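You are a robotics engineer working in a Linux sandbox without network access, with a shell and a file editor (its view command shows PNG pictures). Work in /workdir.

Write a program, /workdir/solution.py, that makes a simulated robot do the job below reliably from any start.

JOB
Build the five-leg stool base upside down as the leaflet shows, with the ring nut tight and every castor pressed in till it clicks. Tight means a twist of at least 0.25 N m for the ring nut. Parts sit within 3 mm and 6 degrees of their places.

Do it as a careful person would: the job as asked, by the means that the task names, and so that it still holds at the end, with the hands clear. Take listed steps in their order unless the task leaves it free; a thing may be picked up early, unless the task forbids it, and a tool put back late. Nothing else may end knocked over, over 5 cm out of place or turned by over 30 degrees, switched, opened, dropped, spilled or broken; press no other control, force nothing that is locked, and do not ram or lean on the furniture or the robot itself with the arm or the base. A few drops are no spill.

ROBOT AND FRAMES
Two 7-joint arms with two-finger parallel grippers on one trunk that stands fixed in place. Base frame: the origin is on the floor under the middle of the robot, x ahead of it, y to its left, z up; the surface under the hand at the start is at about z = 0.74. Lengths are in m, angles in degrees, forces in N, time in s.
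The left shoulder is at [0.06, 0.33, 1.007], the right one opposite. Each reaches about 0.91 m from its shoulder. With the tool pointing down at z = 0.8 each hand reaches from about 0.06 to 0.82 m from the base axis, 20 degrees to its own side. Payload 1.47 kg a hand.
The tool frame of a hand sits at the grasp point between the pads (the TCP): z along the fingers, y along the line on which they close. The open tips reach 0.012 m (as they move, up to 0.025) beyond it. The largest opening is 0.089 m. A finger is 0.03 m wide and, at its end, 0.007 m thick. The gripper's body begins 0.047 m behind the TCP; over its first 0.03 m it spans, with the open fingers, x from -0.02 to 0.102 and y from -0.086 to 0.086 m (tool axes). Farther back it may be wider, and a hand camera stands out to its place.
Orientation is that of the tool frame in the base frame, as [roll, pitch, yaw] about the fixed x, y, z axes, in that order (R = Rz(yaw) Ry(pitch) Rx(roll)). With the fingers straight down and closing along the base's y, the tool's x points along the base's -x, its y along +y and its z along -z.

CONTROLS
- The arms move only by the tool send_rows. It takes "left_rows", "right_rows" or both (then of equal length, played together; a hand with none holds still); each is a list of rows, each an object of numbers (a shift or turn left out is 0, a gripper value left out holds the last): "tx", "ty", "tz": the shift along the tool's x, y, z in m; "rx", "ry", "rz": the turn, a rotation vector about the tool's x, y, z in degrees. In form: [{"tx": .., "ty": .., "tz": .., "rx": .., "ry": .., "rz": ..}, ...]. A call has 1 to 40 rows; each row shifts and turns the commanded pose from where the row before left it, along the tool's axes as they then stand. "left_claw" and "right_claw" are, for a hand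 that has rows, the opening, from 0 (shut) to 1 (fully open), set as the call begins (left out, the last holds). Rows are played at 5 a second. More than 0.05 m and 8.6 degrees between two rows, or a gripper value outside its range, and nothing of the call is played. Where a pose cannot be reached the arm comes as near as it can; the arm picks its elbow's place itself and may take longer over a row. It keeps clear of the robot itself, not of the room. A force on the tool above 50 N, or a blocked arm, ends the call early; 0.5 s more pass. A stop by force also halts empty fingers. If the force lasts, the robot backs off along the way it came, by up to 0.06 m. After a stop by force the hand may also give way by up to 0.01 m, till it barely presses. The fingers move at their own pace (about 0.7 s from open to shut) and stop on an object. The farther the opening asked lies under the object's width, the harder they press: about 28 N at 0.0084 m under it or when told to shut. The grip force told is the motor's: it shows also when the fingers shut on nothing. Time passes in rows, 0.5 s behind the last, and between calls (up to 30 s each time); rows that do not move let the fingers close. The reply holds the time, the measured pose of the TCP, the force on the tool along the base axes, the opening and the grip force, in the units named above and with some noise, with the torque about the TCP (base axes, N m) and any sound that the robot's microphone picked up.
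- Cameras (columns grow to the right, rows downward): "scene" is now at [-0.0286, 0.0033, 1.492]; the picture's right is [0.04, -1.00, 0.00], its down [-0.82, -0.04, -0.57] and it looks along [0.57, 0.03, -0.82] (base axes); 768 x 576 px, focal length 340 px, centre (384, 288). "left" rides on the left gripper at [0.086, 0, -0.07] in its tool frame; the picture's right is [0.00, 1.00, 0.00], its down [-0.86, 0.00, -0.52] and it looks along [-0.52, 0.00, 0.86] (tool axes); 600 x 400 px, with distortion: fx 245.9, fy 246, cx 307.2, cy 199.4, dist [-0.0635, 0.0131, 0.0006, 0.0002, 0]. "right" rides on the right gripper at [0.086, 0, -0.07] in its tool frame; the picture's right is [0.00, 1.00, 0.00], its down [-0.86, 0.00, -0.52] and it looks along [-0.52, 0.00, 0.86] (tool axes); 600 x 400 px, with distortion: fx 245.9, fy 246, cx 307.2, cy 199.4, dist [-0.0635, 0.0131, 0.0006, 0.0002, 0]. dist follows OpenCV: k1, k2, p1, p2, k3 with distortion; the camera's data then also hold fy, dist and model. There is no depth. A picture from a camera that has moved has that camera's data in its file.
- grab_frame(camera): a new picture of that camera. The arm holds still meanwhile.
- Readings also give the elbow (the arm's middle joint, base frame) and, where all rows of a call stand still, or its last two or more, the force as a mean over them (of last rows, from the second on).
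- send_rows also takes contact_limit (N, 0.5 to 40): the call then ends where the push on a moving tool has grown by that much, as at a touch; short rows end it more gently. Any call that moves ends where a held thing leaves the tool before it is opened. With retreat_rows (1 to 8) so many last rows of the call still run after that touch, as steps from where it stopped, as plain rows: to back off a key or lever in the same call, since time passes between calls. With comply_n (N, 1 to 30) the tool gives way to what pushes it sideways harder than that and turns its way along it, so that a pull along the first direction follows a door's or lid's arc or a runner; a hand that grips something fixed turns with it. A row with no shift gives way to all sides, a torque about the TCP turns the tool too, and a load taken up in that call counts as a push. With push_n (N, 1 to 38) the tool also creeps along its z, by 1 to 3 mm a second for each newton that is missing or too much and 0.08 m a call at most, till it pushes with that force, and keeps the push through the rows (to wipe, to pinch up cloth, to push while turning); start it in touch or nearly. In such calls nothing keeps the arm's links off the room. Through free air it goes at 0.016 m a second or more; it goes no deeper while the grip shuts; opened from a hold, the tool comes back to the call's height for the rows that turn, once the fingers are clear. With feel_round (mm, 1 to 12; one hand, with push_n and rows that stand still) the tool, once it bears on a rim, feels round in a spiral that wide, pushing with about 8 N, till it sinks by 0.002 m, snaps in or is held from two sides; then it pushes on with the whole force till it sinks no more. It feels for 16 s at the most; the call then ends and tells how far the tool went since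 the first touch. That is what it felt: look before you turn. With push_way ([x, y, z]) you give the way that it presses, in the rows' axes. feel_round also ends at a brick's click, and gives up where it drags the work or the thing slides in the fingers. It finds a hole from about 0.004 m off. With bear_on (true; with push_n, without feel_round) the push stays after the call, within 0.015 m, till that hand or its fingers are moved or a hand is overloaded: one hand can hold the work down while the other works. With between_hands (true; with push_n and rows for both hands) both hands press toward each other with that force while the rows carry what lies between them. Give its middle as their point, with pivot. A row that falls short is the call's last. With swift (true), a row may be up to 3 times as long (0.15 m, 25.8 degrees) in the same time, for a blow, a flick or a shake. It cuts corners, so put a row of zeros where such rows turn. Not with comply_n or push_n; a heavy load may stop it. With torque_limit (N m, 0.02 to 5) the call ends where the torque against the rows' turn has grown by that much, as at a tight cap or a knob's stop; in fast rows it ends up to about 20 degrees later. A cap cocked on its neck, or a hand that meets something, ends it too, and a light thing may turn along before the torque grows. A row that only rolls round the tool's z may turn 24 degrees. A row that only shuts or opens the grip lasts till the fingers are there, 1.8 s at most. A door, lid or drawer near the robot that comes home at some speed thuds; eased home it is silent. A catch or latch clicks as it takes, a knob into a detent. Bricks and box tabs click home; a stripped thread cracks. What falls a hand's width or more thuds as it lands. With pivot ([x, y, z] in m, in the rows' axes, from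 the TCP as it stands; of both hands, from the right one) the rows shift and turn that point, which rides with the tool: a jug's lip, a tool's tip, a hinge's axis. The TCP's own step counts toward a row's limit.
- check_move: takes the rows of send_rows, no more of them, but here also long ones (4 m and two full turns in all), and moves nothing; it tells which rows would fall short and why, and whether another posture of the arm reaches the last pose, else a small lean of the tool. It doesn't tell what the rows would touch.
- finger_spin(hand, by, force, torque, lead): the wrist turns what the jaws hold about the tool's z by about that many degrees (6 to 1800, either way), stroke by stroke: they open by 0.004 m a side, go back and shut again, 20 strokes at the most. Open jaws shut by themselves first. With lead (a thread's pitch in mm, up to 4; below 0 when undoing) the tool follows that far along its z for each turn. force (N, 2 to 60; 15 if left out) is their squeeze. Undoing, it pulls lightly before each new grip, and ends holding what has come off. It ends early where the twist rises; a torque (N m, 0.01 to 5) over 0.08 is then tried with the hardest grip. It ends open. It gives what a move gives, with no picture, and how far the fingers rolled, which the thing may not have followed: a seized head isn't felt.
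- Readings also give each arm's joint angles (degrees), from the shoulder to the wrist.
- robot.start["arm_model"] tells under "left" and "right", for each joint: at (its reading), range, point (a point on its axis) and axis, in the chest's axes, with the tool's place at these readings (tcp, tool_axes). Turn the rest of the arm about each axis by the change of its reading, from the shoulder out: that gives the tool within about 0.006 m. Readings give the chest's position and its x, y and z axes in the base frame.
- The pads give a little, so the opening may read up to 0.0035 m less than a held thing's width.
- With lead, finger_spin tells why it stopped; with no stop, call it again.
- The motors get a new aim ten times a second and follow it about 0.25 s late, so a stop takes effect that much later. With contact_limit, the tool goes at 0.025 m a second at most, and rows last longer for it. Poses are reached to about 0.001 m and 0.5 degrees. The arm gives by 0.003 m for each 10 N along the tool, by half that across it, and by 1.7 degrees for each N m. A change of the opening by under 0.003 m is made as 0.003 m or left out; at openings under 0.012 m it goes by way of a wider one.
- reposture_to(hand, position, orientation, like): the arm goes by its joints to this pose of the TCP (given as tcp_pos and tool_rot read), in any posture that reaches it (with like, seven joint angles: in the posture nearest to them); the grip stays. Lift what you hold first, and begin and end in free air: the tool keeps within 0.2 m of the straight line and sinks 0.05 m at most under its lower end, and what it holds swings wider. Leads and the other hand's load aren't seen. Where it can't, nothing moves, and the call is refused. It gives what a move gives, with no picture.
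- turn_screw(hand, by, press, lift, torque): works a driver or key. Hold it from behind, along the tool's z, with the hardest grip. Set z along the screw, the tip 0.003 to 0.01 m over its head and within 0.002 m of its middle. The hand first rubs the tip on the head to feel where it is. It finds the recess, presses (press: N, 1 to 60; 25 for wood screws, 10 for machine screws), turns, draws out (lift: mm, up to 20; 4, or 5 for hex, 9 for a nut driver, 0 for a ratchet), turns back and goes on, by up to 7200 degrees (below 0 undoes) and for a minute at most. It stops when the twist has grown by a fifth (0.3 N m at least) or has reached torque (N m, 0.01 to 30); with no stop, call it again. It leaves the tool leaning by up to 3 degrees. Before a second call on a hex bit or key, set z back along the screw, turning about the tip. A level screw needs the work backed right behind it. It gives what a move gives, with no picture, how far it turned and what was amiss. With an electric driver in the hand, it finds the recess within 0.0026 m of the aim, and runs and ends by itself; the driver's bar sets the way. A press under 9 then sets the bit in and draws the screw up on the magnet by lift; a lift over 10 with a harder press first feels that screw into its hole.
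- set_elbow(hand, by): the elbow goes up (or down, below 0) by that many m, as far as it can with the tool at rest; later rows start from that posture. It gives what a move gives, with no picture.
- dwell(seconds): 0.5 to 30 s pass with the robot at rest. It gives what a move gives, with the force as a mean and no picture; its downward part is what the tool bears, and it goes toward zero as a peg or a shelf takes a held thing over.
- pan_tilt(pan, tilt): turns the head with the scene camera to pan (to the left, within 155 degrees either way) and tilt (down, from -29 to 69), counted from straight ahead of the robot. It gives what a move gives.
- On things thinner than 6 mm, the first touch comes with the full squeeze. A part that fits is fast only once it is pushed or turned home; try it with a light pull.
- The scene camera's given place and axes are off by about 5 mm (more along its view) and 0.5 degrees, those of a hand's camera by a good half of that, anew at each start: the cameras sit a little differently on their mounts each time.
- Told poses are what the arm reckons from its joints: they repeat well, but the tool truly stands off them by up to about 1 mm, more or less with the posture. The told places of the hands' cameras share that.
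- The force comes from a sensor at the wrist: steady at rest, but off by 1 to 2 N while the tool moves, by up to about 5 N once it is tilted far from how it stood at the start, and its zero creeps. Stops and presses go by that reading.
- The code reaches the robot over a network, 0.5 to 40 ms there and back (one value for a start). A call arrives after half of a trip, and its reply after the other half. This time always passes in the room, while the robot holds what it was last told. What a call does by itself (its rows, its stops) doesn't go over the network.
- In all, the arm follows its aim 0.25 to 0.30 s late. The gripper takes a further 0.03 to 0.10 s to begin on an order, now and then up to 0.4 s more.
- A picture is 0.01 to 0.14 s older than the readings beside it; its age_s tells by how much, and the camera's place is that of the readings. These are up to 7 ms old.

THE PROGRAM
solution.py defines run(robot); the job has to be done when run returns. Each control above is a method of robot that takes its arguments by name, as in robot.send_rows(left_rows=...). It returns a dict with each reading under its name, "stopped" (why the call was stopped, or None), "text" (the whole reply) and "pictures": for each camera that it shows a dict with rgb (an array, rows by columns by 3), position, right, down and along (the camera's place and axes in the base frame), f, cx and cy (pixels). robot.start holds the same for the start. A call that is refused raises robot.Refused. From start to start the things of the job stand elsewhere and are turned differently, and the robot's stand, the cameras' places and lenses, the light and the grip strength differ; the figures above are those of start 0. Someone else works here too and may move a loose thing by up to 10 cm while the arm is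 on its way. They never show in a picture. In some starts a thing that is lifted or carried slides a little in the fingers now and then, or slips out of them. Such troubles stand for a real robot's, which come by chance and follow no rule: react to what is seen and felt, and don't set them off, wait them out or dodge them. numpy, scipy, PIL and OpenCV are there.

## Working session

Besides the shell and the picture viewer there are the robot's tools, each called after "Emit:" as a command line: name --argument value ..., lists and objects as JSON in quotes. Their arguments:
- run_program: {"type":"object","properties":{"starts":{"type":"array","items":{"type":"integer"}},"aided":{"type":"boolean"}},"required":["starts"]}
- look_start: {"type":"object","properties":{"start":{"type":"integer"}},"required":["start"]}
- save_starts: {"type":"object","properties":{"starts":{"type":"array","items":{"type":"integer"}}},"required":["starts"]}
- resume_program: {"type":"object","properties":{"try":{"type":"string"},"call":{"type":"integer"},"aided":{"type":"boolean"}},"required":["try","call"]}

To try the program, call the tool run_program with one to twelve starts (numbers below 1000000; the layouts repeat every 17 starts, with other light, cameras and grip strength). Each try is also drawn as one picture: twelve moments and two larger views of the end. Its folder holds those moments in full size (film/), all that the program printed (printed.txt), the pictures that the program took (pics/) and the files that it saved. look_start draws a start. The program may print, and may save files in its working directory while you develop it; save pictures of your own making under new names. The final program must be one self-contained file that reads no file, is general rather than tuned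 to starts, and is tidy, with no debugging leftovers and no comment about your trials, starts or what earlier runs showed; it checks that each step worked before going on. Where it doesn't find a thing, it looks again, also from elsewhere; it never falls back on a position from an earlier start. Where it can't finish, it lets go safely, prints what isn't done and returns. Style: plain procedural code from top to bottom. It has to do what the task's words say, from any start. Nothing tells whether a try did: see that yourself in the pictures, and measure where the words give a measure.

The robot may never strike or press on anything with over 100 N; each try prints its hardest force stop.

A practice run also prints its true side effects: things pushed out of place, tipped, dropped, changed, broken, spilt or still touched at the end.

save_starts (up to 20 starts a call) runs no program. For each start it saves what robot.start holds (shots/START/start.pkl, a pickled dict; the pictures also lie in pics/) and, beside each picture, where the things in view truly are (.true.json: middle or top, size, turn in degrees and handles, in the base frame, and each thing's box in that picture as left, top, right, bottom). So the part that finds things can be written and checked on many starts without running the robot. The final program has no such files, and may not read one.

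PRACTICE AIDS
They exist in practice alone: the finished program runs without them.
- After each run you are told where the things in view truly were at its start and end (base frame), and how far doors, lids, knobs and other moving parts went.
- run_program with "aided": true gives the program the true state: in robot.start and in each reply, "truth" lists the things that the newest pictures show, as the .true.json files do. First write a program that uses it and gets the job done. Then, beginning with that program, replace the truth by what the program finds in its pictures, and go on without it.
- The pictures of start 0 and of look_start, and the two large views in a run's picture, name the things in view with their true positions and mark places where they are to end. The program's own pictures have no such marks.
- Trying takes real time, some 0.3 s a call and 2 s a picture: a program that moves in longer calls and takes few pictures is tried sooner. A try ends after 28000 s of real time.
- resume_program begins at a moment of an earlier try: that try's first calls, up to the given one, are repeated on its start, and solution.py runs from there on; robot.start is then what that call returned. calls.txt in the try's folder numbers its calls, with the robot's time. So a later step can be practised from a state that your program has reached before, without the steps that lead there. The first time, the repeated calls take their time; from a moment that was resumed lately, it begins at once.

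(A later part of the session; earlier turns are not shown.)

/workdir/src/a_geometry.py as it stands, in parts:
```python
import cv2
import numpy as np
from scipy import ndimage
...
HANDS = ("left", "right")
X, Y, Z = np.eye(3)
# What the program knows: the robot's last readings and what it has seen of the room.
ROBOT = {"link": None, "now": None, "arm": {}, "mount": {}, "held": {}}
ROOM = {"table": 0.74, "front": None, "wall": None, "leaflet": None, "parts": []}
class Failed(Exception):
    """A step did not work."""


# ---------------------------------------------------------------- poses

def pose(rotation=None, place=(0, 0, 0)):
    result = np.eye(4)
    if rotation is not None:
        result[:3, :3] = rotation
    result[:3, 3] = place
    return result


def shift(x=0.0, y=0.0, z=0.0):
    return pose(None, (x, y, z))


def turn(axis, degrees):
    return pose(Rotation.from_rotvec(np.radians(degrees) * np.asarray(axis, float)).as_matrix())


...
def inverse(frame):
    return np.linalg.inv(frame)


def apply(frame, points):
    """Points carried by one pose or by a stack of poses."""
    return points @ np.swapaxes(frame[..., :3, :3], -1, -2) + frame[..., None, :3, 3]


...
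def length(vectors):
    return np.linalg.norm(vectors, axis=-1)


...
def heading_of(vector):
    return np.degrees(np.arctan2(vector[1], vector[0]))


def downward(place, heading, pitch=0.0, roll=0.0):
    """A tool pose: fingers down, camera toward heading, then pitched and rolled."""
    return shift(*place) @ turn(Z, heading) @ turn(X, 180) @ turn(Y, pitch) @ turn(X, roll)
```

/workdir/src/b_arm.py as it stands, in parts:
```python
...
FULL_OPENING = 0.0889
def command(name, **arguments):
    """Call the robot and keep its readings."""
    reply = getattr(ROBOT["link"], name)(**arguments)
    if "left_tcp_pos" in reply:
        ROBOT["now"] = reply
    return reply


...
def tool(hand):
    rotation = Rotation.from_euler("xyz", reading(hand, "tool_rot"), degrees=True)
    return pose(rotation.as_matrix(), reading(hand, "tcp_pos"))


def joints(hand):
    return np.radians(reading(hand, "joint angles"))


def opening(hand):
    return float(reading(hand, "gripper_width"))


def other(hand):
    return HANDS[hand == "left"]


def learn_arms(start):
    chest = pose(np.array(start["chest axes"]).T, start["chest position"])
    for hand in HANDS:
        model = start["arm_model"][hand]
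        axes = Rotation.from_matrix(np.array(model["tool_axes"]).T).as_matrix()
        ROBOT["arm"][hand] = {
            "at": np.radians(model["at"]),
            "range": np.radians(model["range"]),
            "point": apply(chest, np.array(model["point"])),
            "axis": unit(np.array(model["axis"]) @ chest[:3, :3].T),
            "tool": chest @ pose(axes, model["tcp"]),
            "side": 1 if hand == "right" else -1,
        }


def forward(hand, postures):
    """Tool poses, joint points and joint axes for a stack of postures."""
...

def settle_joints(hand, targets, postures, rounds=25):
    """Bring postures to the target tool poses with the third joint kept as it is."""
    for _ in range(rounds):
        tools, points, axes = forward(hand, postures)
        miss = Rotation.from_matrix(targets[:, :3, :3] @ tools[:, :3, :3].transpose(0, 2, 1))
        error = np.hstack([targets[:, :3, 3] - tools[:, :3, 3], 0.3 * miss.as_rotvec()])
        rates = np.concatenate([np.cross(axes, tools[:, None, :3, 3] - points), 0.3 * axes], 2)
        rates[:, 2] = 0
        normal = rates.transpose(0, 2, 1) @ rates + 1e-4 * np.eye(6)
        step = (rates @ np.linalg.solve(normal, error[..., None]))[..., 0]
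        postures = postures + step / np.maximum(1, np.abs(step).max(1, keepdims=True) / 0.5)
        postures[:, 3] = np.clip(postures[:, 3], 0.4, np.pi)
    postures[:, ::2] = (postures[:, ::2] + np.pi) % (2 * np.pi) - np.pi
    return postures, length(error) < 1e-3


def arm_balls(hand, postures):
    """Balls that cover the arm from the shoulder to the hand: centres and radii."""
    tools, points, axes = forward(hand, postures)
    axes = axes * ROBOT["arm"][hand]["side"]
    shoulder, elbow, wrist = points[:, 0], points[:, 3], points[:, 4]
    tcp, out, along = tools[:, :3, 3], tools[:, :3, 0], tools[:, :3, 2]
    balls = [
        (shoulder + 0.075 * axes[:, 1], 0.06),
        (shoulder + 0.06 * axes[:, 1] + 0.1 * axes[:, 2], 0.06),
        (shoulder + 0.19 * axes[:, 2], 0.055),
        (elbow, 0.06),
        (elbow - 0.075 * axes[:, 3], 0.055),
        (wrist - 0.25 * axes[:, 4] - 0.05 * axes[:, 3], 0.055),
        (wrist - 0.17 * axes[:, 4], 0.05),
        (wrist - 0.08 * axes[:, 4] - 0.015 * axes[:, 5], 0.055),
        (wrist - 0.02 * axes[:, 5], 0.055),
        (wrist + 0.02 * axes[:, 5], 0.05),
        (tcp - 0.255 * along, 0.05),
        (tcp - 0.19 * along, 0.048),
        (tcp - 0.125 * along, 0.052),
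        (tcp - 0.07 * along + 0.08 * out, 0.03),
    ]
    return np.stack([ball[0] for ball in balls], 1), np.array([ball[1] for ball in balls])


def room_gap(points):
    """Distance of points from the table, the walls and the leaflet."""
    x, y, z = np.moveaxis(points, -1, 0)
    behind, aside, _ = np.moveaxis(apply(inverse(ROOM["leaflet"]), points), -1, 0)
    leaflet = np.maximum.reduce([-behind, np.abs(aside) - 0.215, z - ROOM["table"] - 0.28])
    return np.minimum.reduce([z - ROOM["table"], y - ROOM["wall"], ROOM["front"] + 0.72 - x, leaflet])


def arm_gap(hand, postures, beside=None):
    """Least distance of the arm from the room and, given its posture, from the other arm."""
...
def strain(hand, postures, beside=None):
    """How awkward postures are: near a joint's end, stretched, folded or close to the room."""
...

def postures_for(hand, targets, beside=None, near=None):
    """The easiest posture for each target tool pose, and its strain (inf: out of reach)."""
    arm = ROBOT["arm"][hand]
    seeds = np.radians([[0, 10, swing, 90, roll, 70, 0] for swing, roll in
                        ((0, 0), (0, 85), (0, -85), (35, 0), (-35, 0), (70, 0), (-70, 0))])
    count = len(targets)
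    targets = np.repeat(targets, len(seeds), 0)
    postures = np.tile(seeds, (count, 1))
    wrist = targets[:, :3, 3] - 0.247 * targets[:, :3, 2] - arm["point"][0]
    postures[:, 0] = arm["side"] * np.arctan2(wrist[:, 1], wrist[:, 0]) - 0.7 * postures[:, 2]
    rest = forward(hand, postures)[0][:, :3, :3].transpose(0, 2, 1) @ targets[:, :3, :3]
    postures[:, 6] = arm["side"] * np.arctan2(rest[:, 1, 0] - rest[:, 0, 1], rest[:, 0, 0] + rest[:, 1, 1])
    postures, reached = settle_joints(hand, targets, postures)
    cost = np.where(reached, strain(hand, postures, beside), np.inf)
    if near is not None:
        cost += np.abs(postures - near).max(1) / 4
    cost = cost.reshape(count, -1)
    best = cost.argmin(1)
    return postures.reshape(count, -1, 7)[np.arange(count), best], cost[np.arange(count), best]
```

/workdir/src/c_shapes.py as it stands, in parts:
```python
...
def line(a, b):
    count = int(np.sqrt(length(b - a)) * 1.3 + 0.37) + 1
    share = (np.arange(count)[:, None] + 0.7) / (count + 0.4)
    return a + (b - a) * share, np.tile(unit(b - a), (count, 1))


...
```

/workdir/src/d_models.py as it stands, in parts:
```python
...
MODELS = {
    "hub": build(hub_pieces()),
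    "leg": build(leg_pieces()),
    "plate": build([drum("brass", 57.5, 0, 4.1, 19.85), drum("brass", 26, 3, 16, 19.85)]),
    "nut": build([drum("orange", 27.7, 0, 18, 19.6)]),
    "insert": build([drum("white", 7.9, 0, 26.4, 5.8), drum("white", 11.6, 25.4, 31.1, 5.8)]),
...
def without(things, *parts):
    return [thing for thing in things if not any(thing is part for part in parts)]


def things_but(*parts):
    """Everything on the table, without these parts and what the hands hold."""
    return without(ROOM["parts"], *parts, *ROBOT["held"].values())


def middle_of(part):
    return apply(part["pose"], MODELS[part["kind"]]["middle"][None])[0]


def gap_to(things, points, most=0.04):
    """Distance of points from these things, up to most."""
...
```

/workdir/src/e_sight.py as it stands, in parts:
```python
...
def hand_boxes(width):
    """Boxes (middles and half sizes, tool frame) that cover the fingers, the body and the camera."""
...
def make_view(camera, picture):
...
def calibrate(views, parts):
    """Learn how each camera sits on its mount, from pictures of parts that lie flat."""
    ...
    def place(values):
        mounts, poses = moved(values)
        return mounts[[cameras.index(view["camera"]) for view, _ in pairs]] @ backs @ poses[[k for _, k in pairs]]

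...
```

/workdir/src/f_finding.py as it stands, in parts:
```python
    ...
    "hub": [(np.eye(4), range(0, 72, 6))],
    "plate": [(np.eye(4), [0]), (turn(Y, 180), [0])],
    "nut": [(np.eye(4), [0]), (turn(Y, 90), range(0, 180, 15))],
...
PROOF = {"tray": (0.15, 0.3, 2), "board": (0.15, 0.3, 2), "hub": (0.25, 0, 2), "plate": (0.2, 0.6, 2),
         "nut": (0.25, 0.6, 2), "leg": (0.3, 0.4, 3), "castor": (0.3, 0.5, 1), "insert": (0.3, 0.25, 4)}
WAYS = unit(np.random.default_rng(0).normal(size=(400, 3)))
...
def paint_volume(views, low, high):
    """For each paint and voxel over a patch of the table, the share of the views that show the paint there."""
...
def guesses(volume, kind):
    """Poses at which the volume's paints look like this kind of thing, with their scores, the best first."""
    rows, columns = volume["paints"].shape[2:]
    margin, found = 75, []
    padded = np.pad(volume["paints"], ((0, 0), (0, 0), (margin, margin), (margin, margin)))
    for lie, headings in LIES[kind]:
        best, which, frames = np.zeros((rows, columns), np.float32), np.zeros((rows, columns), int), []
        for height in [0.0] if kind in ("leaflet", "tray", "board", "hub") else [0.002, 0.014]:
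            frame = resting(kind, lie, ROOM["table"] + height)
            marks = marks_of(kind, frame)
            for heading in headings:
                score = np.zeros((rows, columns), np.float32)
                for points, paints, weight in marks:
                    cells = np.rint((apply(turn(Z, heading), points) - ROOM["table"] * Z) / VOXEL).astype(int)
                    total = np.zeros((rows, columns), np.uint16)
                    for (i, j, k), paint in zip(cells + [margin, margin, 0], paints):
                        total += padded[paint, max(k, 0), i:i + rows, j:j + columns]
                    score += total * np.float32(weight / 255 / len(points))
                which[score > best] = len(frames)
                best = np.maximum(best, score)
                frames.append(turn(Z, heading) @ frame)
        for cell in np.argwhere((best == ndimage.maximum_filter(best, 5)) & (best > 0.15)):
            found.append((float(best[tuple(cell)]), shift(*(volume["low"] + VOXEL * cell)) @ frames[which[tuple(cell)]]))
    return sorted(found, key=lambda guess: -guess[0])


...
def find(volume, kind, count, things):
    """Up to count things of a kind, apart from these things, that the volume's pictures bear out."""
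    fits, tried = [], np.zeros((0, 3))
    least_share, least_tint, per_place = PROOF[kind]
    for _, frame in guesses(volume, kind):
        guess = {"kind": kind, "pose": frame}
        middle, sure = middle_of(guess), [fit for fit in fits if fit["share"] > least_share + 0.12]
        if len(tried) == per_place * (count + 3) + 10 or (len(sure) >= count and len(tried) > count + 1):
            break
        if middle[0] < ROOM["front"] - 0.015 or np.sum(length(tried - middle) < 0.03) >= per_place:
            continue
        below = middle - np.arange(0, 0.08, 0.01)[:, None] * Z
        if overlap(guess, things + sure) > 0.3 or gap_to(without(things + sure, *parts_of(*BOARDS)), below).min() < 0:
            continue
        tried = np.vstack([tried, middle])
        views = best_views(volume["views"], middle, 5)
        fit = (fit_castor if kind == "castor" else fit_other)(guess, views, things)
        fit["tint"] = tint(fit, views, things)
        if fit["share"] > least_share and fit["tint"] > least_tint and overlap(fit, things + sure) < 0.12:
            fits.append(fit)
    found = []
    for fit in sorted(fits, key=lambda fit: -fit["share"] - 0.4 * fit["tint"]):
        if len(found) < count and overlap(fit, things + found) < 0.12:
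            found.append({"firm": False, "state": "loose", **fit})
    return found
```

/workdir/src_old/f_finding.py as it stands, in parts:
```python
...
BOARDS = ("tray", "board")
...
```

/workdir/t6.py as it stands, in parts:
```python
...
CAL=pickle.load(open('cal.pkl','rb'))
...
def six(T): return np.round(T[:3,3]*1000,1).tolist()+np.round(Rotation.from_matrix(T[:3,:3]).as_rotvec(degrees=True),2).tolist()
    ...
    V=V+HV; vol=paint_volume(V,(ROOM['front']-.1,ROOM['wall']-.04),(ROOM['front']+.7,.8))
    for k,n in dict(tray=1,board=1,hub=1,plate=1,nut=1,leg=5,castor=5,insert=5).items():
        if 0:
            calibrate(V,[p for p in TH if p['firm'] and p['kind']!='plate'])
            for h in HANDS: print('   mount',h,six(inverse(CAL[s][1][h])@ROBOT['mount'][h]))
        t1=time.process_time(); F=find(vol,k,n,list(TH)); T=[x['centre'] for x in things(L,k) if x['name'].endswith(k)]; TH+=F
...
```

```bash
cd /workdir; python3 - <<'E'
s=open('src/f_finding.py').read()
s=s.replace('''"plate": [(np.eye(4), [0]), (turn(Y, 180), [0])],''','''"plate": [(np.eye(4), [0])],''')
s=s.replace('''[0.0] if kind in ("leaflet", "tray", "board", "hub") else [0.002, 0.014]:''','''[0.0] if kind in ("leaflet", "hub", *BOARDS) else [0.002, 0.019 if kind == "plate" else 0.014]:''')
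s=s.replace('"leg": (0.3, 0.4, 3)','"leg": (0.3, 0.4, 6)')
open('src/f_finding.py','w').write(s)
s=open('t6.py').read()
s=s.replace("if 0:","if k=='castor':").replace("leg=5,castor=5,insert=5","leg=5,insert=5,castor=5").replace("calibrate(V,[p for p in TH if p['firm'] and p['kind']!='plate'])","t2=time.process_time(); calibrate(V,[p for p in TH if p['firm'] and p['kind'] not in BOARDS]); print('cal cpu',round(time.process_time()-t2,1),end='')")
s=s.replace("for h in HANDS: print('   mount',h,six(inverse(CAL[s][1][h])@ROBOT['mount'][h]))","print([six(inverse(CAL[s][1][h])@ROBOT['mount'][h]) for h in HANDS])")
open('t6.py','w').write(s)
E
export OMP_NUM_THREADS=1 OPENBLAS_NUM_THREADS=1; (python3 t6.py 0 2 3 5 7 > v/a.txt 2>&1 &) ; python3 t6.py 8 11 12 13 14 16 > v/b.txt 2>&1; cat v/a.txt v/b.txt | sed 's/ cpu [0-9]*;//g; s/tray 0//; s/board 0//' | grep -v "^[0-9] \[\["
```

```text
0
    0.39/0.86F(99)    0.53/0.67F(99)   hub 1 0.56/1.00F(1)   plate 1 0.63/0.74F(0)   nut 1 0.63/0.97F(1)   leg 5 0.54/0.95F(1) 0.59/0.74F(1) 0.55/0.79F(1) 0.52/0.81F(1) 0.50/0.83F(2) cpu 2
   insert 5 0.64/0.63F(2) 0.59/0.72F(3) 0.60/0.64F(2) 0.58/0.62F(2) 0.52/0.67F(1) cpu 1
cal cpu 2.9[[-0.5, -0.7, 1.2, -0.26, 0.03, 0.0], [0.4, -0.3, 1.6, -0.14, -0.14, -0.02]]
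   castor 3 0.62/0.72F(1) 0.59/0.72F(99) 0.64/0.59F(83) 0.59/0.68F(6) 0.48/0.84(3) cpu 8
   cpu 26.2
2
    0.37/0.87F(99)    0.57/0.75F(99)   hub 1 0.65/1.00F(1)   plate 1 0.59/0.77F(1)   nut 1 0.66/0.99(1)   leg 5 0.56/0.95(2) 0.55/0.88F(1) 0.58/0.78F(1) 0.57/0.78F(0) 0.56/0.72F(1) cpu 2
   insert 5 0.60/0.61F(2) 0.56/0.67F(2) 0.51/0.51(5) 0.45/0.53(2) 0.39/0.51(99) cpu 3
cal cpu 2.0[[-0.3, -1.1, 1.3, -0.24, 0.06, -0.1], [0.5, -1.0, 2.0, -0.26, -0.13, -0.16]]
   castor 4 0.58/0.78F(2) 0.61/0.66F(2) 0.47/0.93(99) 0.52/0.73(2) 0.51/0.75(2) cpu 13
   cpu 32.6
3
    0.39/0.90F(99)    0.45/0.73F(99)   hub 1 0.63/1.00F(1)   plate 1 0.65/0.91F(1)   nut 1 0.69/0.99(1)   leg 5 0.54/0.90F(1) 0.54/0.84F(1) 0.55/0.77F(2) 0.48/0.94F(1) 0.46/0.97F(1) cpu 2
   insert 5 0.62/0.66F(1) 0.62/0.62F(1) 0.59/0.67F(1) 0.61/0.47F(1) 0.46/0.74F(2) cpu 1
cal cpu 2.7[[-0.5, -0.5, 0.6, -0.16, 0.11, -0.07], [-0.6, -0.5, 1.2, -0.18, 0.16, -0.2]]
   castor 4 0.59/0.66F(1) 0.60/0.62F(1) 0.46/0.93(99) 0.58/0.62F(5) 0.49/0.65(2) cpu 10
   cpu 27.8
5
    0.33/0.89F(99)    0.57/0.79F(99)   hub 1 0.60/1.00F(2)   plate 1 0.51/0.97F(2)   nut 1 0.54/0.95F(1)   leg 5 0.53/0.95F(3) 0.51/0.98(3) 0.57/0.77F(1) 0.51/0.86F(2) 0.56/0.72F(2) cpu 2
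   insert 5 0.54/0.71F(2) 0.53/0.70F(1) 0.51/0.61F(1) 0.49/0.66F(2) 0.45/0.67F(2) cpu 1
cal cpu 2.4[[-0.1, -1.1, 1.5, -0.27, -0.0, 0.17], [-0.5, -0.2, 2.6, -0.1, -0.18, 0.18]]
   castor 4 0.51/0.94(3) 0.56/0.71F(84) 0.58/0.64F(1) 0.50/0.82(2) 0.55/0.60F(5) cpu 11
   cpu 27.5
7
    0.32/0.91F(99)    0.53/0.83F(99)   hub 1 0.62/1.00F(1)   plate 1 0.52/0.90F(3)   nut 1 0.57/0.99F(0)   leg 5 0.54/0.97(2) 0.54/0.83F(1) 0.55/0.79(2) 0.49/0.92F(1) 0.56/0.66F(1) cpu 3
   insert 5 0.50/0.42F(5) 0.45/0.55F(1) 0.42/0.60F(1) 0.44/0.53F(1) 0.40/0.58(99) cpu 3
cal cpu 2.2[[0.7, -0.7, 1.0, -0.28, -0.24, 0.22], [-0.1, -0.4, 1.0, -0.1, -0.14, 0.32]]
   castor 3 0.56/0.80F(6) 0.57/0.75F(2) 0.50/0.85(1) 0.54/0.73F(84) 0.46/0.84(99) cpu 12
   cpu 30.8
8
    0.44/0.89F(99)    0.54/0.68F(99)   hub 1 0.67/1.00F(2)   plate 1 0.67/0.79F(1)   nut 1 0.67/0.98(2)   leg 5 0.55/0.89F(1) 0.58/0.77F(0) 0.55/0.82F(1) 0.57/0.78F(1) 0.55/0.79(1) cpu 2
   insert 5 0.66/0.64F(3) 0.67/0.60F(1) 0.61/0.67F(2) 0.63/0.53F(2) 0.57/0.62F(1) cpu 1
cal cpu 2.6[[0.2, -0.2, 1.0, -0.25, -0.09, 0.08], [0.7, 1.3, 1.6, 0.2, -0.15, -0.02]]
   castor 5 0.53/0.88(2) 0.50/0.92(2) 0.61/0.62(3) 0.58/0.57(2) 0.58/0.55(3) cpu 17
   cpu 37.8
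11
    0.30/0.88F(99)    0.62/0.74F(99)   hub 1 0.61/1.00F(1)   plate 1 0.63/0.84F(2)   nut 1 0.55/0.98F(1)   leg 5 0.55/0.94F(1) 0.56/0.84F(2) 0.58/0.78F(1) 0.51/0.94F(1) 0.60/0.59F(2) cpu 2
   insert 5 0.61/0.65F(1) 0.56/0.67F(1) 0.55/0.67F(1) 0.50/0.77F(2) 0.52/0.72F(1) cpu 1
cal cpu 3.2[[0.1, -0.1, 0.3, -0.1, -0.04, 0.05], [-0.1, -0.0, 1.3, -0.05, 0.05, 0.02]]
   castor 3 0.44/0.90(99) 0.56/0.59F(5) 0.54/0.63F(5) 0.54/0.57F(79) 0.44/0.51(1) cpu 11
   cpu 29.2
12
    0.34/0.88F(99)    0.53/0.79F(99)   hub 1 0.63/1.00F(2)   plate 1 0.55/0.85F(2)   nut 1 0.61/0.96F(4)   leg 5 0.61/0.90F(2) 0.59/0.93F(3) 0.54/0.99(3) 0.60/0.69F(1) 0.52/0.84(4) cpu 3
   insert 5 0.62/0.52F(3) 0.60/0.58F(2) 0.55/0.61F(2) 0.53/0.57F(2) 0.47/0.64F(1) cpu 1
cal cpu 2.4[[0.1, -1.2, 1.5, -0.26, 0.03, -0.08], [1.7, -0.0, 2.4, -0.21, -0.31, -0.04]]
   castor 3 0.52/0.80(71) 0.56/0.66F(2) 0.49/0.83(99) 0.48/0.82(4) 0.51/0.71(3) cpu 15
   cpu 35.7
13
    0.40/0.82F(99)    0.56/0.70F(99)   hub 1 0.65/1.00F(1)   plate 1 0.62/0.71F(3)   nut 1 0.62/0.98F(1)   leg 5 0.60/0.95(1) 0.62/0.83F(1) 0.63/0.76F(0) 0.58/0.76F(0) 0.54/0.82F(1) cpu 3
   insert 5 0.61/0.64F(3) 0.59/0.62F(1) 0.58/0.59F(1) 0.53/0.69F(1) 0.54/0.61F(1) cpu 1
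cal cpu 3.1[[0.6, -0.9, 1.0, -0.24, -0.2, -0.05], [-0.4, -0.6, 1.4, -0.16, 0.08, 0.05]]
   castor 3 0.59/0.77F(5) 0.59/0.70F(1) 0.51/0.88(99) 0.54/0.76(1) 0.59/0.56F(85) cpu 10
   cpu 27.4
14
    0.27/0.90F(99)    0.49/0.73F(99)   hub 1 0.63/1.00F(1)   plate 1 0.49/0.80F(4)   nut 1 0.48/0.96(3)   leg 5 0.55/0.93F(1) 0.58/0.82F(1) 0.53/0.93F(1) 0.53/0.89F(1) 0.48/0.98(1) cpu 2
   insert 5 0.47/0.63F(7) 0.39/0.46F(5) 0.40/0.41F(3) 0.43/0.31F(11) 0.38/0.33F(3) cpu 3
cal cpu 2.3[[-0.7, 0.2, 0.4, -0.04, 0.15, -0.06], [-1.4, -0.0, 0.3, 0.03, 0.07, -0.03]]
   castor 4 0.57/0.77F(2) 0.55/0.81F(8) 0.56/0.76F(3) 0.43/0.96(1) 0.39/0.89(99) cpu 24
   cpu 49.0
16
    0.34/0.86F(99)    0.59/0.65F(99)   hub 1 0.66/1.00F(1)   plate 1 0.63/0.75F(1)   nut 1 0.67/0.97F(1)   leg 5 0.54/0.95F(1) 0.60/0.78F(1) 0.59/0.78F(1) 0.58/0.75F(1) 0.56/0.80F(2) cpu 2
   insert 5 0.57/0.65F(1) 0.54/0.67F(1) 0.55/0.59F(2) 0.56/0.50F(1) 0.54/0.42F(2) cpu 1
cal cpu 2.6[[0.4, -0.4, 1.2, -0.1, -0.08, -0.14], [0.7, 0.8, 1.3, 0.05, -0.02, -0.12]]
   castor 3 0.60/0.74F(6) 0.58/0.74F(6) 0.49/0.88(99) 0.56/0.64(95) 0.50/0.77(1) cpu 12
   cpu 31.1
```

```bash
cd /workdir
python3 - <<'E'
s=open('src/a_geometry.py').read()
s=s.replace("import cv2\n","import heapq\n\nimport cv2\n")
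s=s.replace('"mount": {}, "held": {}}','"mount": {}, "rest": {}, "held": {}, "heard": ""}')
s=s.replace('''    """A step did not work."""
''','''    """A step did not work."""


def require(condition, trouble):
    if not condition:
        raise Failed(trouble)
''')
open('src/a_geometry.py','w').write(s)

s=open('src/b_arm.py').read()
s=s.replace('''    """Call the robot and keep its readings."""
    reply = getattr(ROBOT["link"], name)(**arguments)
''','''    """Call the robot and keep its readings and what it heard."""
    reply = getattr(ROBOT["link"], name)(**arguments)
    ROBOT["heard"] += "".join(line for line in reply["text"].splitlines() if line.startswith("heard"))
''')
s=s.replace('''def learn_arms(start):''','''def shoulder(hand):
    return ROBOT["arm"][hand]["point"][0]


def learn_arms(start):''')
s=s.replace("shoulder, elbow, wrist = points[:, 0], points[:, 3], points[:, 4]","root, elbow, wrist = points[:, 0], points[:, 3], points[:, 4]").replace("(shoulder + 0.","(root + 0.")
a=s.index('def postures_for')
s=s[:a]+'''def postures_for(hand, targets, beside=None, near=None, then=None):
    """The easiest posture for each target tool pose, and its strain (inf: out of reach).

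    With then, each posture must also lead on smoothly to that tool pose.
    """
    side = ROBOT["arm"][hand]["side"]
    wrists = targets[:, :3, 3] - 0.247 * targets[:, :3, 2] - shoulder(hand)
    best, least = np.zeros((len(targets), 7)), np.full(len(targets), np.inf)
    for seeds in ([(0, 0)], [(0, 85), (0, -85), (35, 0), (-35, 0), (70, 0), (-70, 0)]):
        which = np.repeat(np.flatnonzero((least > 0.6) & (length(wrists) < 0.76)), len(seeds))
        if len(which) == 0:
            break
        postures = np.resize(np.radians([[0, 10, swing, 90, roll, 70, 0] for swing, roll in seeds]), (len(which), 7))
        postures[:, 0] = side * np.arctan2(wrists[which, 1], wrists[which, 0]) - 0.7 * postures[:, 2]
        rest = forward(hand, postures)[0][:, :3, :3].transpose(0, 2, 1) @ targets[which, :3, :3]
        postures[:, 6] = side * np.arctan2(rest[:, 1, 0] - rest[:, 0, 1], rest[:, 0, 0] + rest[:, 1, 1])
        postures, reached = settle_joints(hand, targets[which], postures)
        cost = np.where(reached, strain(hand, postures, beside), np.inf)
        if then is not None:
            onward, reached = settle_joints(hand, then[which], postures)
            reached &= np.abs(onward - postures).max(1) < 0.8
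            cost = np.where(reached, np.maximum(cost, strain(hand, onward, beside)), np.inf)
        if near is not None:
            cost += np.abs(postures - near).max(1) / 5
        for k in np.argsort(cost)[::-1]:
            if cost[k] < least[which[k]]:
                best[which[k]], least[which[k]] = postures[k], cost[k]
    return best, least
'''
a=s.index('def settle_joints'); b=s.index('def arm_balls')
s=s[:a]+'''def settle_joints(hand, targets, postures):
    """Bring postures to the target tool poses with the third joint kept as it is; tells which got there."""
    postures, live = postures.copy(), np.arange(len(postures))
    for _ in range(16):
        tools, points, axes = forward(hand, postures[live])
        miss = Rotation.from_matrix(targets[live, :3, :3] @ tools[:, :3, :3].transpose(0, 2, 1))
        error = np.hstack([targets[live, :3, 3] - tools[:, :3, 3], 0.3 * miss.as_rotvec()])
        rates = np.concatenate([np.cross(axes, tools[:, None, :3, 3] - points), 0.3 * axes], 2)
        rates[:, 2] = 0
        normal = rates.transpose(0, 2, 1) @ rates + 1e-4 * np.eye(6)
        step = (rates @ np.linalg.solve(normal, error[..., None]))[..., 0]
        postures[live] += step / np.maximum(1, np.abs(step).max(1, keepdims=True) / 0.5)
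        postures[:, 3] = np.clip(postures[:, 3], 0.4, np.pi)
        live = live[length(error) > 1e-3]
        if len(live) == 0:
            break
    postures[:, ::2] = (postures[:, ::2] + np.pi) % (2 * np.pi) - np.pi
    return postures, ~np.isin(np.arange(len(postures)), live)


'''+s[b:]
open('src/b_arm.py','w').write(s)
E
cat > src/g_motion.py <<'E'
# ---------------------------------------------------------------- moving

CAMERA_ON_TOOL = shift(0.0863, 0, -0.0707) @ turn(Y, -31.14) @ turn(Z, 90)


def hand_points(width):
    """Points on the outside of a hand at this opening (tool frame)."""
    points = []
    for middle, half in zip(*hand_boxes(width)):
        spacing = 0.009 if middle[2] > -0.04 else 0.02
        axes = [np.linspace(-1, 1, int(2 * size / spacing) + 2) for size in half]
        grid = np.stack(np.meshgrid(*axes), -1).reshape(-1, 3)
        points.append(middle + half * grid[np.abs(grid).max(1) == 1])
    return np.vstack(points)


def clearance(frames, points, things):
    """For each pose, how near these points of it come to the room, the arms' feet or things."""
    result = [np.zeros(0)]
    for first in range(0, len(frames), 200):
        placed = apply(frames[first:first + 200], points)
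        feet = [length((placed - shoulder(hand))[..., :2]) - 0.07 for hand in HANDS]
        result.append(np.minimum.reduce([room_gap(placed), gap_to(things, placed, 0.022), *feet]).min(1))
    return np.concatenate(result)


def rows_between(start, end, step):
    """Rows that carry the tool from one pose to another along a straight line."""
    way = inverse(start) @ end
    spin = Rotation.from_matrix(way[:3, :3]).as_rotvec()
    count = min(36, int(max(length(way[:3, 3]) / step, np.degrees(length(spin)) / 8)) + 1)
    rows = []
    for k in range(count):
        move = Rotation.from_rotvec(-spin * k / count).apply(way[:3, 3])
        values = np.concatenate([move, np.degrees(spin)]) / count
        rows.append(dict(zip(("tx", "ty", "tz", "rx", "ry", "rz"), values.tolist())))
    return rows


def play(hand, rows, width=None, **options):
    """Play rows; returns why they were stopped, or None."""
    if width is not None:
        options[hand + "_claw"] = float(np.clip(width / FULL_OPENING, 0, 1))
    return command("send_rows", **{hand + "_rows": rows}, **options)["stopped"]


def glide(hand, target, step=0.025, **options):
    return play(hand, rows_between(tool(hand), target, step) + [{}], **options)


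def set_opening(hand, width):
    play(hand, [{}] * 3, width)


def way_is_clear(hand, start, end, points, things):
    """Whether the arm and these points of the hand stay clear between two postures."""
    postures = np.linspace(start, end, int(np.abs(end - start).max() / 0.05) + 6)
    gap = arm_gap(hand, postures, joints(other(hand)))
    if gap.min() < min(0.024, gap[0], gap[-1]) - 0.004:
        return False
    tools = forward(hand, postures)[0]
    gone = np.cumsum(length(np.diff(tools[:, :3, 3], axis=0, prepend=tools[:1, :3, 3])))
    gap = clearance(tools, points, things)
    need = np.minimum(gap[0] + 0.1 * gone, gap[-1] + 0.1 * (gone[-1] - gone)) - 0.003
    return (gap > np.minimum(need, 0.018)).all()


def rest_pose(hand):
    if hand == "left":
        return downward((0.42, 0.54, 1.08), 15)
    return downward((0.46, ROOM["wall"] + 0.2, 1.12), 0)


def detours(hand, target):
    """Tool poses to go by: over the way's two ends, drawn in toward the resting place, and that place."""
    rest, frames = rest_pose(hand), [rest_pose(hand), downward((0.45, shoulder(hand)[1] / 2, 1.05), 0)]
    for end in (tool(hand), target):
        inward = (rest[:3, 3] - end[:3, 3]) * [1, 1, 0]
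        frames += [shift(*(share * inward + rise * Z)) @ end
                   for share, rise in ((0, 0.05), (0.1, 0.1), (0.3, 0.17), (0.7, max(0, 1.05 - end[2, 3])))]
        frames.append(downward(end[:3, 3] + 0.3 * inward + 0.15 * Z, heading_of(end[:3, 3] - shoulder(hand))))
    return np.array(frames)


def travel(hand, target, then=None):
    """Bring the tool to a pose through free air, in an easy posture; False where there is no way."""
    here, beside, load = joints(hand), joints(other(hand)), ROBOT["held"].get(hand)
    points, things = hand_points(opening(hand)), without(ROOM["parts"], load)
    if load:
        points = np.vstack([points, apply(load["in_hand"], MODELS[load["kind"]]["skin"][:250])])
    goal, cost = postures_for(hand, target[None], beside, here, None if then is None else then[None])
    if np.isinf(cost[0]):
        return False
    frames = detours(hand, target)
    postures, cost = postures_for(hand, frames, beside, (here + goal[0]) / 2)
    usable = np.isfinite(cost) & (clearance(frames, points, things) > 0.02)
    stops = [(target, goal[0]), (None, here), *zip(frames[usable], postures[usable])]
    routes, reached = [(0.0, 0.0, [1])], set()
    while routes:
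        _, spent, route = heapq.heappop(routes)
        posture = stops[route[-1]][1]
        if route[-1] in reached or (route[1:] and not way_is_clear(hand, stops[route[-2]][1], posture, points, things)):
            continue
        if route[-1] == 0:
            return all(swing(hand, *stops[k]) for k in route[1:])
        reached.add(route[-1])
        for k, (_, onward) in enumerate(stops):
            total = spent + 0.6 + length(onward - posture)
            heapq.heappush(routes, (total + length(goal[0] - onward) + 0.6 * (k > 0), total, route + [k]))
    return False


def swing(hand, target, posture):
    """Go by the joints; a way that the robot turns down is split in two."""
    stops = [(target, posture)]
    while stops:
        frame, like = stops[-1]
        angles = Rotation.from_matrix(frame[:3, :3]).as_euler("xyz", degrees=True)
        try:
            reply = command("reposture_to", hand=hand, position=frame[:3, 3].tolist(),
                            orientation=angles.tolist(), like=np.degrees(like).tolist())
        except ROBOT["link"].Refused:
            if np.abs(like - joints(hand)).max() < 0.3:
                return False
            halfway = (like + joints(hand)) / 2
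            stops.append((forward(hand, halfway[None])[0][0], halfway))
            continue
        require(not reply["stopped"], f"the {hand} arm was stopped on its way")
        stops.pop()
    return True


def go(hand, target, then=None):
    require(travel(hand, target, then), f"there is no free way for the {hand} arm")


def park(hand):
    if length(tool(hand)[:3, 3] - rest_pose(hand)[:3, 3]) > 0.02:
        go(hand, rest_pose(hand))
    ROBOT["rest"][hand] = joints(hand)


# ---------------------------------------------------------------- looking

def look(camera):
    """A new picture, taken once the arm has come to rest."""
    if camera in HANDS:
        play(camera, [{}])
    return make_view(camera, command("grab_frame", camera=camera)["pictures"][camera])


def look_around(hand, point, distance, count):
    """Up to count pictures of a point from different sides."""
    park(other(hand))
    views, outward = [], heading_of(point - shoulder(hand))
    for side, pitch in ((-80, 5), (0, 31), (80, 5), (140, 15), (-140, 15), (-45, 30), (45, 30), (0, 55), (0, 5)):
        frame = downward((0, 0, 0), outward + side, pitch)
        frame = shift(*(point - apply(frame @ CAMERA_ON_TOOL, distance * Z[None])[0])) @ frame
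        if len(views) < count and travel(hand, frame):
            views.append(look(hand))
    return views


def look_everywhere():
    """Pictures of the whole table, from both hands and the head."""
    near, far, wall = max(0.43, ROOM["front"] + 0.14), min(0.68, ROOM["front"] + 0.38), ROOM["wall"]
    rounds = {"left": [(near + 0.02, 0.45, 0, 0), (far + 0.02, 0.47, 0, 31), (far, 0.42, -90, 0),
                       (near, 0.42, -90, 0), (near + 0.06, 0.2, -30, 20)],
              "right": [(near + 0.02, wall + 0.24, 0, 0), (near, wall + 0.19, -90, 20), (far, wall + 0.19, -90, 20),
                        (far + 0.02, wall + 0.22, 0, 31), (far, wall + 0.27, 90, 0), (near, wall + 0.28, 90, 0),
                        (near + 0.08, -0.04, 30, 20)]}
    views = []
    for hand in HANDS:
        park(other(hand))
        for x, y, heading, pitch in rounds[hand]:
            if travel(hand, downward((x, y, ROOM["table"] + 0.26), heading, pitch)):
                views.append(look(hand))
    park("right")
    return views + [look("scene")]


def whole_table(views):
    return paint_volume(views, (ROOM["front"] - 0.1, ROOM["wall"] - 0.04), (ROOM["front"] + 0.7, 0.8))


def nearer_hand(point):
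    return min(HANDS, key=lambda hand: length(point - shoulder(hand)))


def hunt(part):
    """Find a part that is not where it was: first around that place, then on the whole table."""
    point, things = np.append(middle_of(part)[:2], ROOM["table"] + 0.02), things_but(part, *riders_of(part))
    for hand in HANDS:
        if hand not in ROBOT["held"]:
            set_opening(hand, FULL_OPENING)
    views = look_around(nearer_hand(point), point, 0.3, 3)
    found = find(paint_volume(views, point[:2] - 0.2, point[:2] + 0.2), part["kind"], 1, things) if views else []
    found = found or find(whole_table(views + look_everywhere()), part["kind"], 1, things)
    require(found, f"a {part['kind']} is not to be found")
    move(part, found[0]["pose"])
    part.update(firm=found[0]["firm"], state="loose", shunned=[])
E
cat >> src/d_models.py <<'E'


def riders_of(part):
    """The parts that are fitted to this one."""
    return [thing for thing in ROOM["parts"] if thing["state"] == "built" and thing["base"] is part]


def move(part, frame):
    """Note a part's new pose, and that of everything fitted to it."""
    for rider in riders_of(part):
        move(rider, frame @ inverse(part["pose"]) @ rider["pose"])
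    part["pose"] = frame
E
sed -i 's/found.append({"firm": False, "state": "loose", \*\*fit})/found.append({"firm": False, "state": "loose", "base": None, "shunned": [], **fit})/' src/f_finding.py
grep -h "heard" runs/016_start1/dev.txt | head -3 | cut -c1-400; grep -h "seen\|held \|over\|left " runs/00[789]_start1/dev.txt runs/01[3456]_start1/dev.txt | cut -c1-170 | awk 'NR%3==0' | head -50
```

```text
[362 t487]     send_rows right {} F [-7.6, -4.8, 23.0] w 48.0 z 837.3 Tz -0.01 heard: snap
[31 t43] seen 0.69 [-1.1, 0.7, -0.5, 0.2, -0.0, -0.3]
[40 t56]     send_rows left {'contact_limit': 6} F [0.3, 0.1, -9.8] w 38.0 z 817.0 left joints allow a turn about the tool's z of: [170.0, -230.0] | stopped in row 5 (lef
[48 t64] seen 0.72 [-0.6, 0.3, -0.2, -0.2, -0.2, -0.3]
[57 t74] over 0.59 0.71 hand [0.2, -0.3, -0.6, -0.1, -0.2, 0.1] base [-0.9, 0.7, 0.2, 0.0, 0.0, 0.0] off [1.0, -0.8, 69.0, 0.0, -0.3, 0.1]
[65 t82]     send_rows left {'contact_limit': 8} F [-0.7, 0.2, 0.8] w 34.4 z 781.9 left joints allow a turn about the tool's z of: [90.0, -310.0] | stopped in row 11 (lef
[73 t92] seen 0.73 [-1.1, 0.5, 0.1, 0.1, 0.1, -0.3]
[83 t104] over 0.59 0.75 hand [-0.5, 0.6, 0.0, -0.2, 0.3, 0.1] base [0.1, -1.1, -0.2, -0.1, 0.1, -0.1] off [1.1, 0.9, 70.3, -0.1, 0.3, 0.3]
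[91 t111]     send_rows left {'contact_limit': 8, 'comply_n': 3} F [-1.3, 1.0, 0.6] w 34.4 z 781.9 left joints allow a turn about the tool's z of: [170.0, -170.0] | stopp
[99 t120] seen 0.71 [-1.1, 0.3, 0.4, -0.0, 0.1, -0.2]
[109 t136] over 0.74 0.73 hand [1.1, 0.0, -0.5, -0.1, -0.4, 0.0] base [1.1, 0.4, -0.5, 0.1, -0.1, -0.0] off [1.8, 0.6, 69.8, -0.2, -0.4, 0.1]
[117 t143]     send_rows left {'contact_limit': 8} F [-0.4, 0.0, 0.3] w 34.4 z 781.7 left joints allow a turn about the tool's z of: [310.0, -70.0] | stopped in row 11 (l
[126 t154] seen 0.71 [-1.1, -0.4, 0.1, -0.2, -0.0, 0.1]
[137 t171] over 0.57 0.70 hand [0.8, -0.2, 0.2, 0.4, 0.0, -0.0] base [0.7, 0.6, 0.2, -0.1, 0.0, -0.0] off [1.1, -0.6, 69.6, 0.1, -0.0, 0.1]
[145 t179]     send_rows left {'contact_limit': 8, 'comply_n': 3} F [0.3, -0.1, 0.2] w 34.0 z 781.5 left joints allow a turn about the tool's z of: [360.0, -60.0] | stopp
[153 t190] seen 0.71 [-0.3, -0.2, -0.1, -0.2, -0.1, 0.1]
[162 t201] over 0.57 0.72 hand [0.6, -1.4, -0.1, -0.0, -0.0, 0.0] base [-1.2, 1.1, -0.4, 0.2, 0.1, 0.1] off [1.6, -0.4, 71.0, 0.1, -0.1, -0.0]
[170 t208]     send_rows left {'contact_limit': 8} F [-1.2, 1.3, 5.4] w 34.4 z 781.5 left joints allow a turn about the tool's z of: [60.0, -360.0]
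[183 t228]     send_rows right {} F [-0.1, 0.3, -0.4] w 18.8 z 860.3 right joints allow a turn about the tool's z of: [340.0, -50.0] | stopped in row 6 (right hand): the 
[191 t237] over 0.14 0.75 hand [-3.5, 2.1, -3.3, 2.0, -0.1, -0.1] base [0.2, -0.3, -0.3, -0.4, -0.0, -0.2] off [-3.5, 2.5, 30.9, 1.8, -0.6, 0.1]
[185 t229] held 0.52 [0.3, 0.8, -1.6, 0.5, 0.6, -0.0]
[197 t241] left 0.67 [0.1, 0.0, -0.1, -0.1, -0.1, 0.0] [441.0, 81.3, 788.4, -0.1, 0.0, -33.3]
[210 t256] over 0.41 0.42 hand [-0.1, -0.2, -0.8, 0.0, -0.0, 0.0] base [0.6, -0.3, 0.2, 1.5, 1.8, 1.4] off [-5.2, -0.4, 48.7, 0.2, -2.3, -1.7]
[270 t369] held 0.54 [0.3, -0.6, -0.5, -0.5, -0.9, -0.0]
[282 t380] left 0.72 [-1.0, -4.1, -1.3, -0.1, -0.0, 0.0] [652.0, -23.8, 763.1, 0.2, -0.1, 20.3]
[299 t407] over 0.54 0.61 hand [0.8, -0.5, 0.4, 0.1, 0.3, -0.0] base [-0.1, 0.6, -0.0, -0.0, -0.0, -0.1] off [0.8, -1.1, 50.0, -0.2, 0.2, 0.2]
[316 t426] seen 0.63 [-0.0, 0.8, 0.7, -0.4, -0.0, 0.0]
[328 t438] over 0.52 0.53 hand [0.7, -1.8, 0.6, 0.3, -0.2, -0.0] base [1.6, -3.5, 0.0, -0.0, 0.0, 0.2] off [0.0, 0.1, 32.5, -0.1, -0.2, -0.2]
[348 t468] held 0.52 [1.0, 1.0, 0.2, 1.2, -0.8, -0.9]
[390 t519] left 0.4 [5.6, 0.7, 2.9, 1.8, 0.4, -0.5] [675.3, -29.3, 763.8, 2.2, -0.5, -25.3]
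[403 t540] over 0.48 0.59 hand [-1.6, 0.2, 0.3, -0.1, -0.4, 0.2] base [-0.9, 0.0, 0.0, 0.0, 0.0, 0.1] off [-0.1, -0.1, 59.9, 0.1, 0.1, -0.3]
[417 t560] seen 0.59 [0.6, 0.1, 0.8, -0.2, 0.3, 0.4]
[429 t574] over 0.48 0.32 hand [-1.3, -1.1, 1.3, -0.4, 0.3, 0.4] base [4.0, 0.2, -0.0, -0.0, 0.0, 0.3] off [-4.2, -1.4, 35.7, 0.1, 0.4, -0.6]
[350 t471] held 0.55 [1.0, 0.4, 0.4, -0.7, -1.8, -0.1]
```

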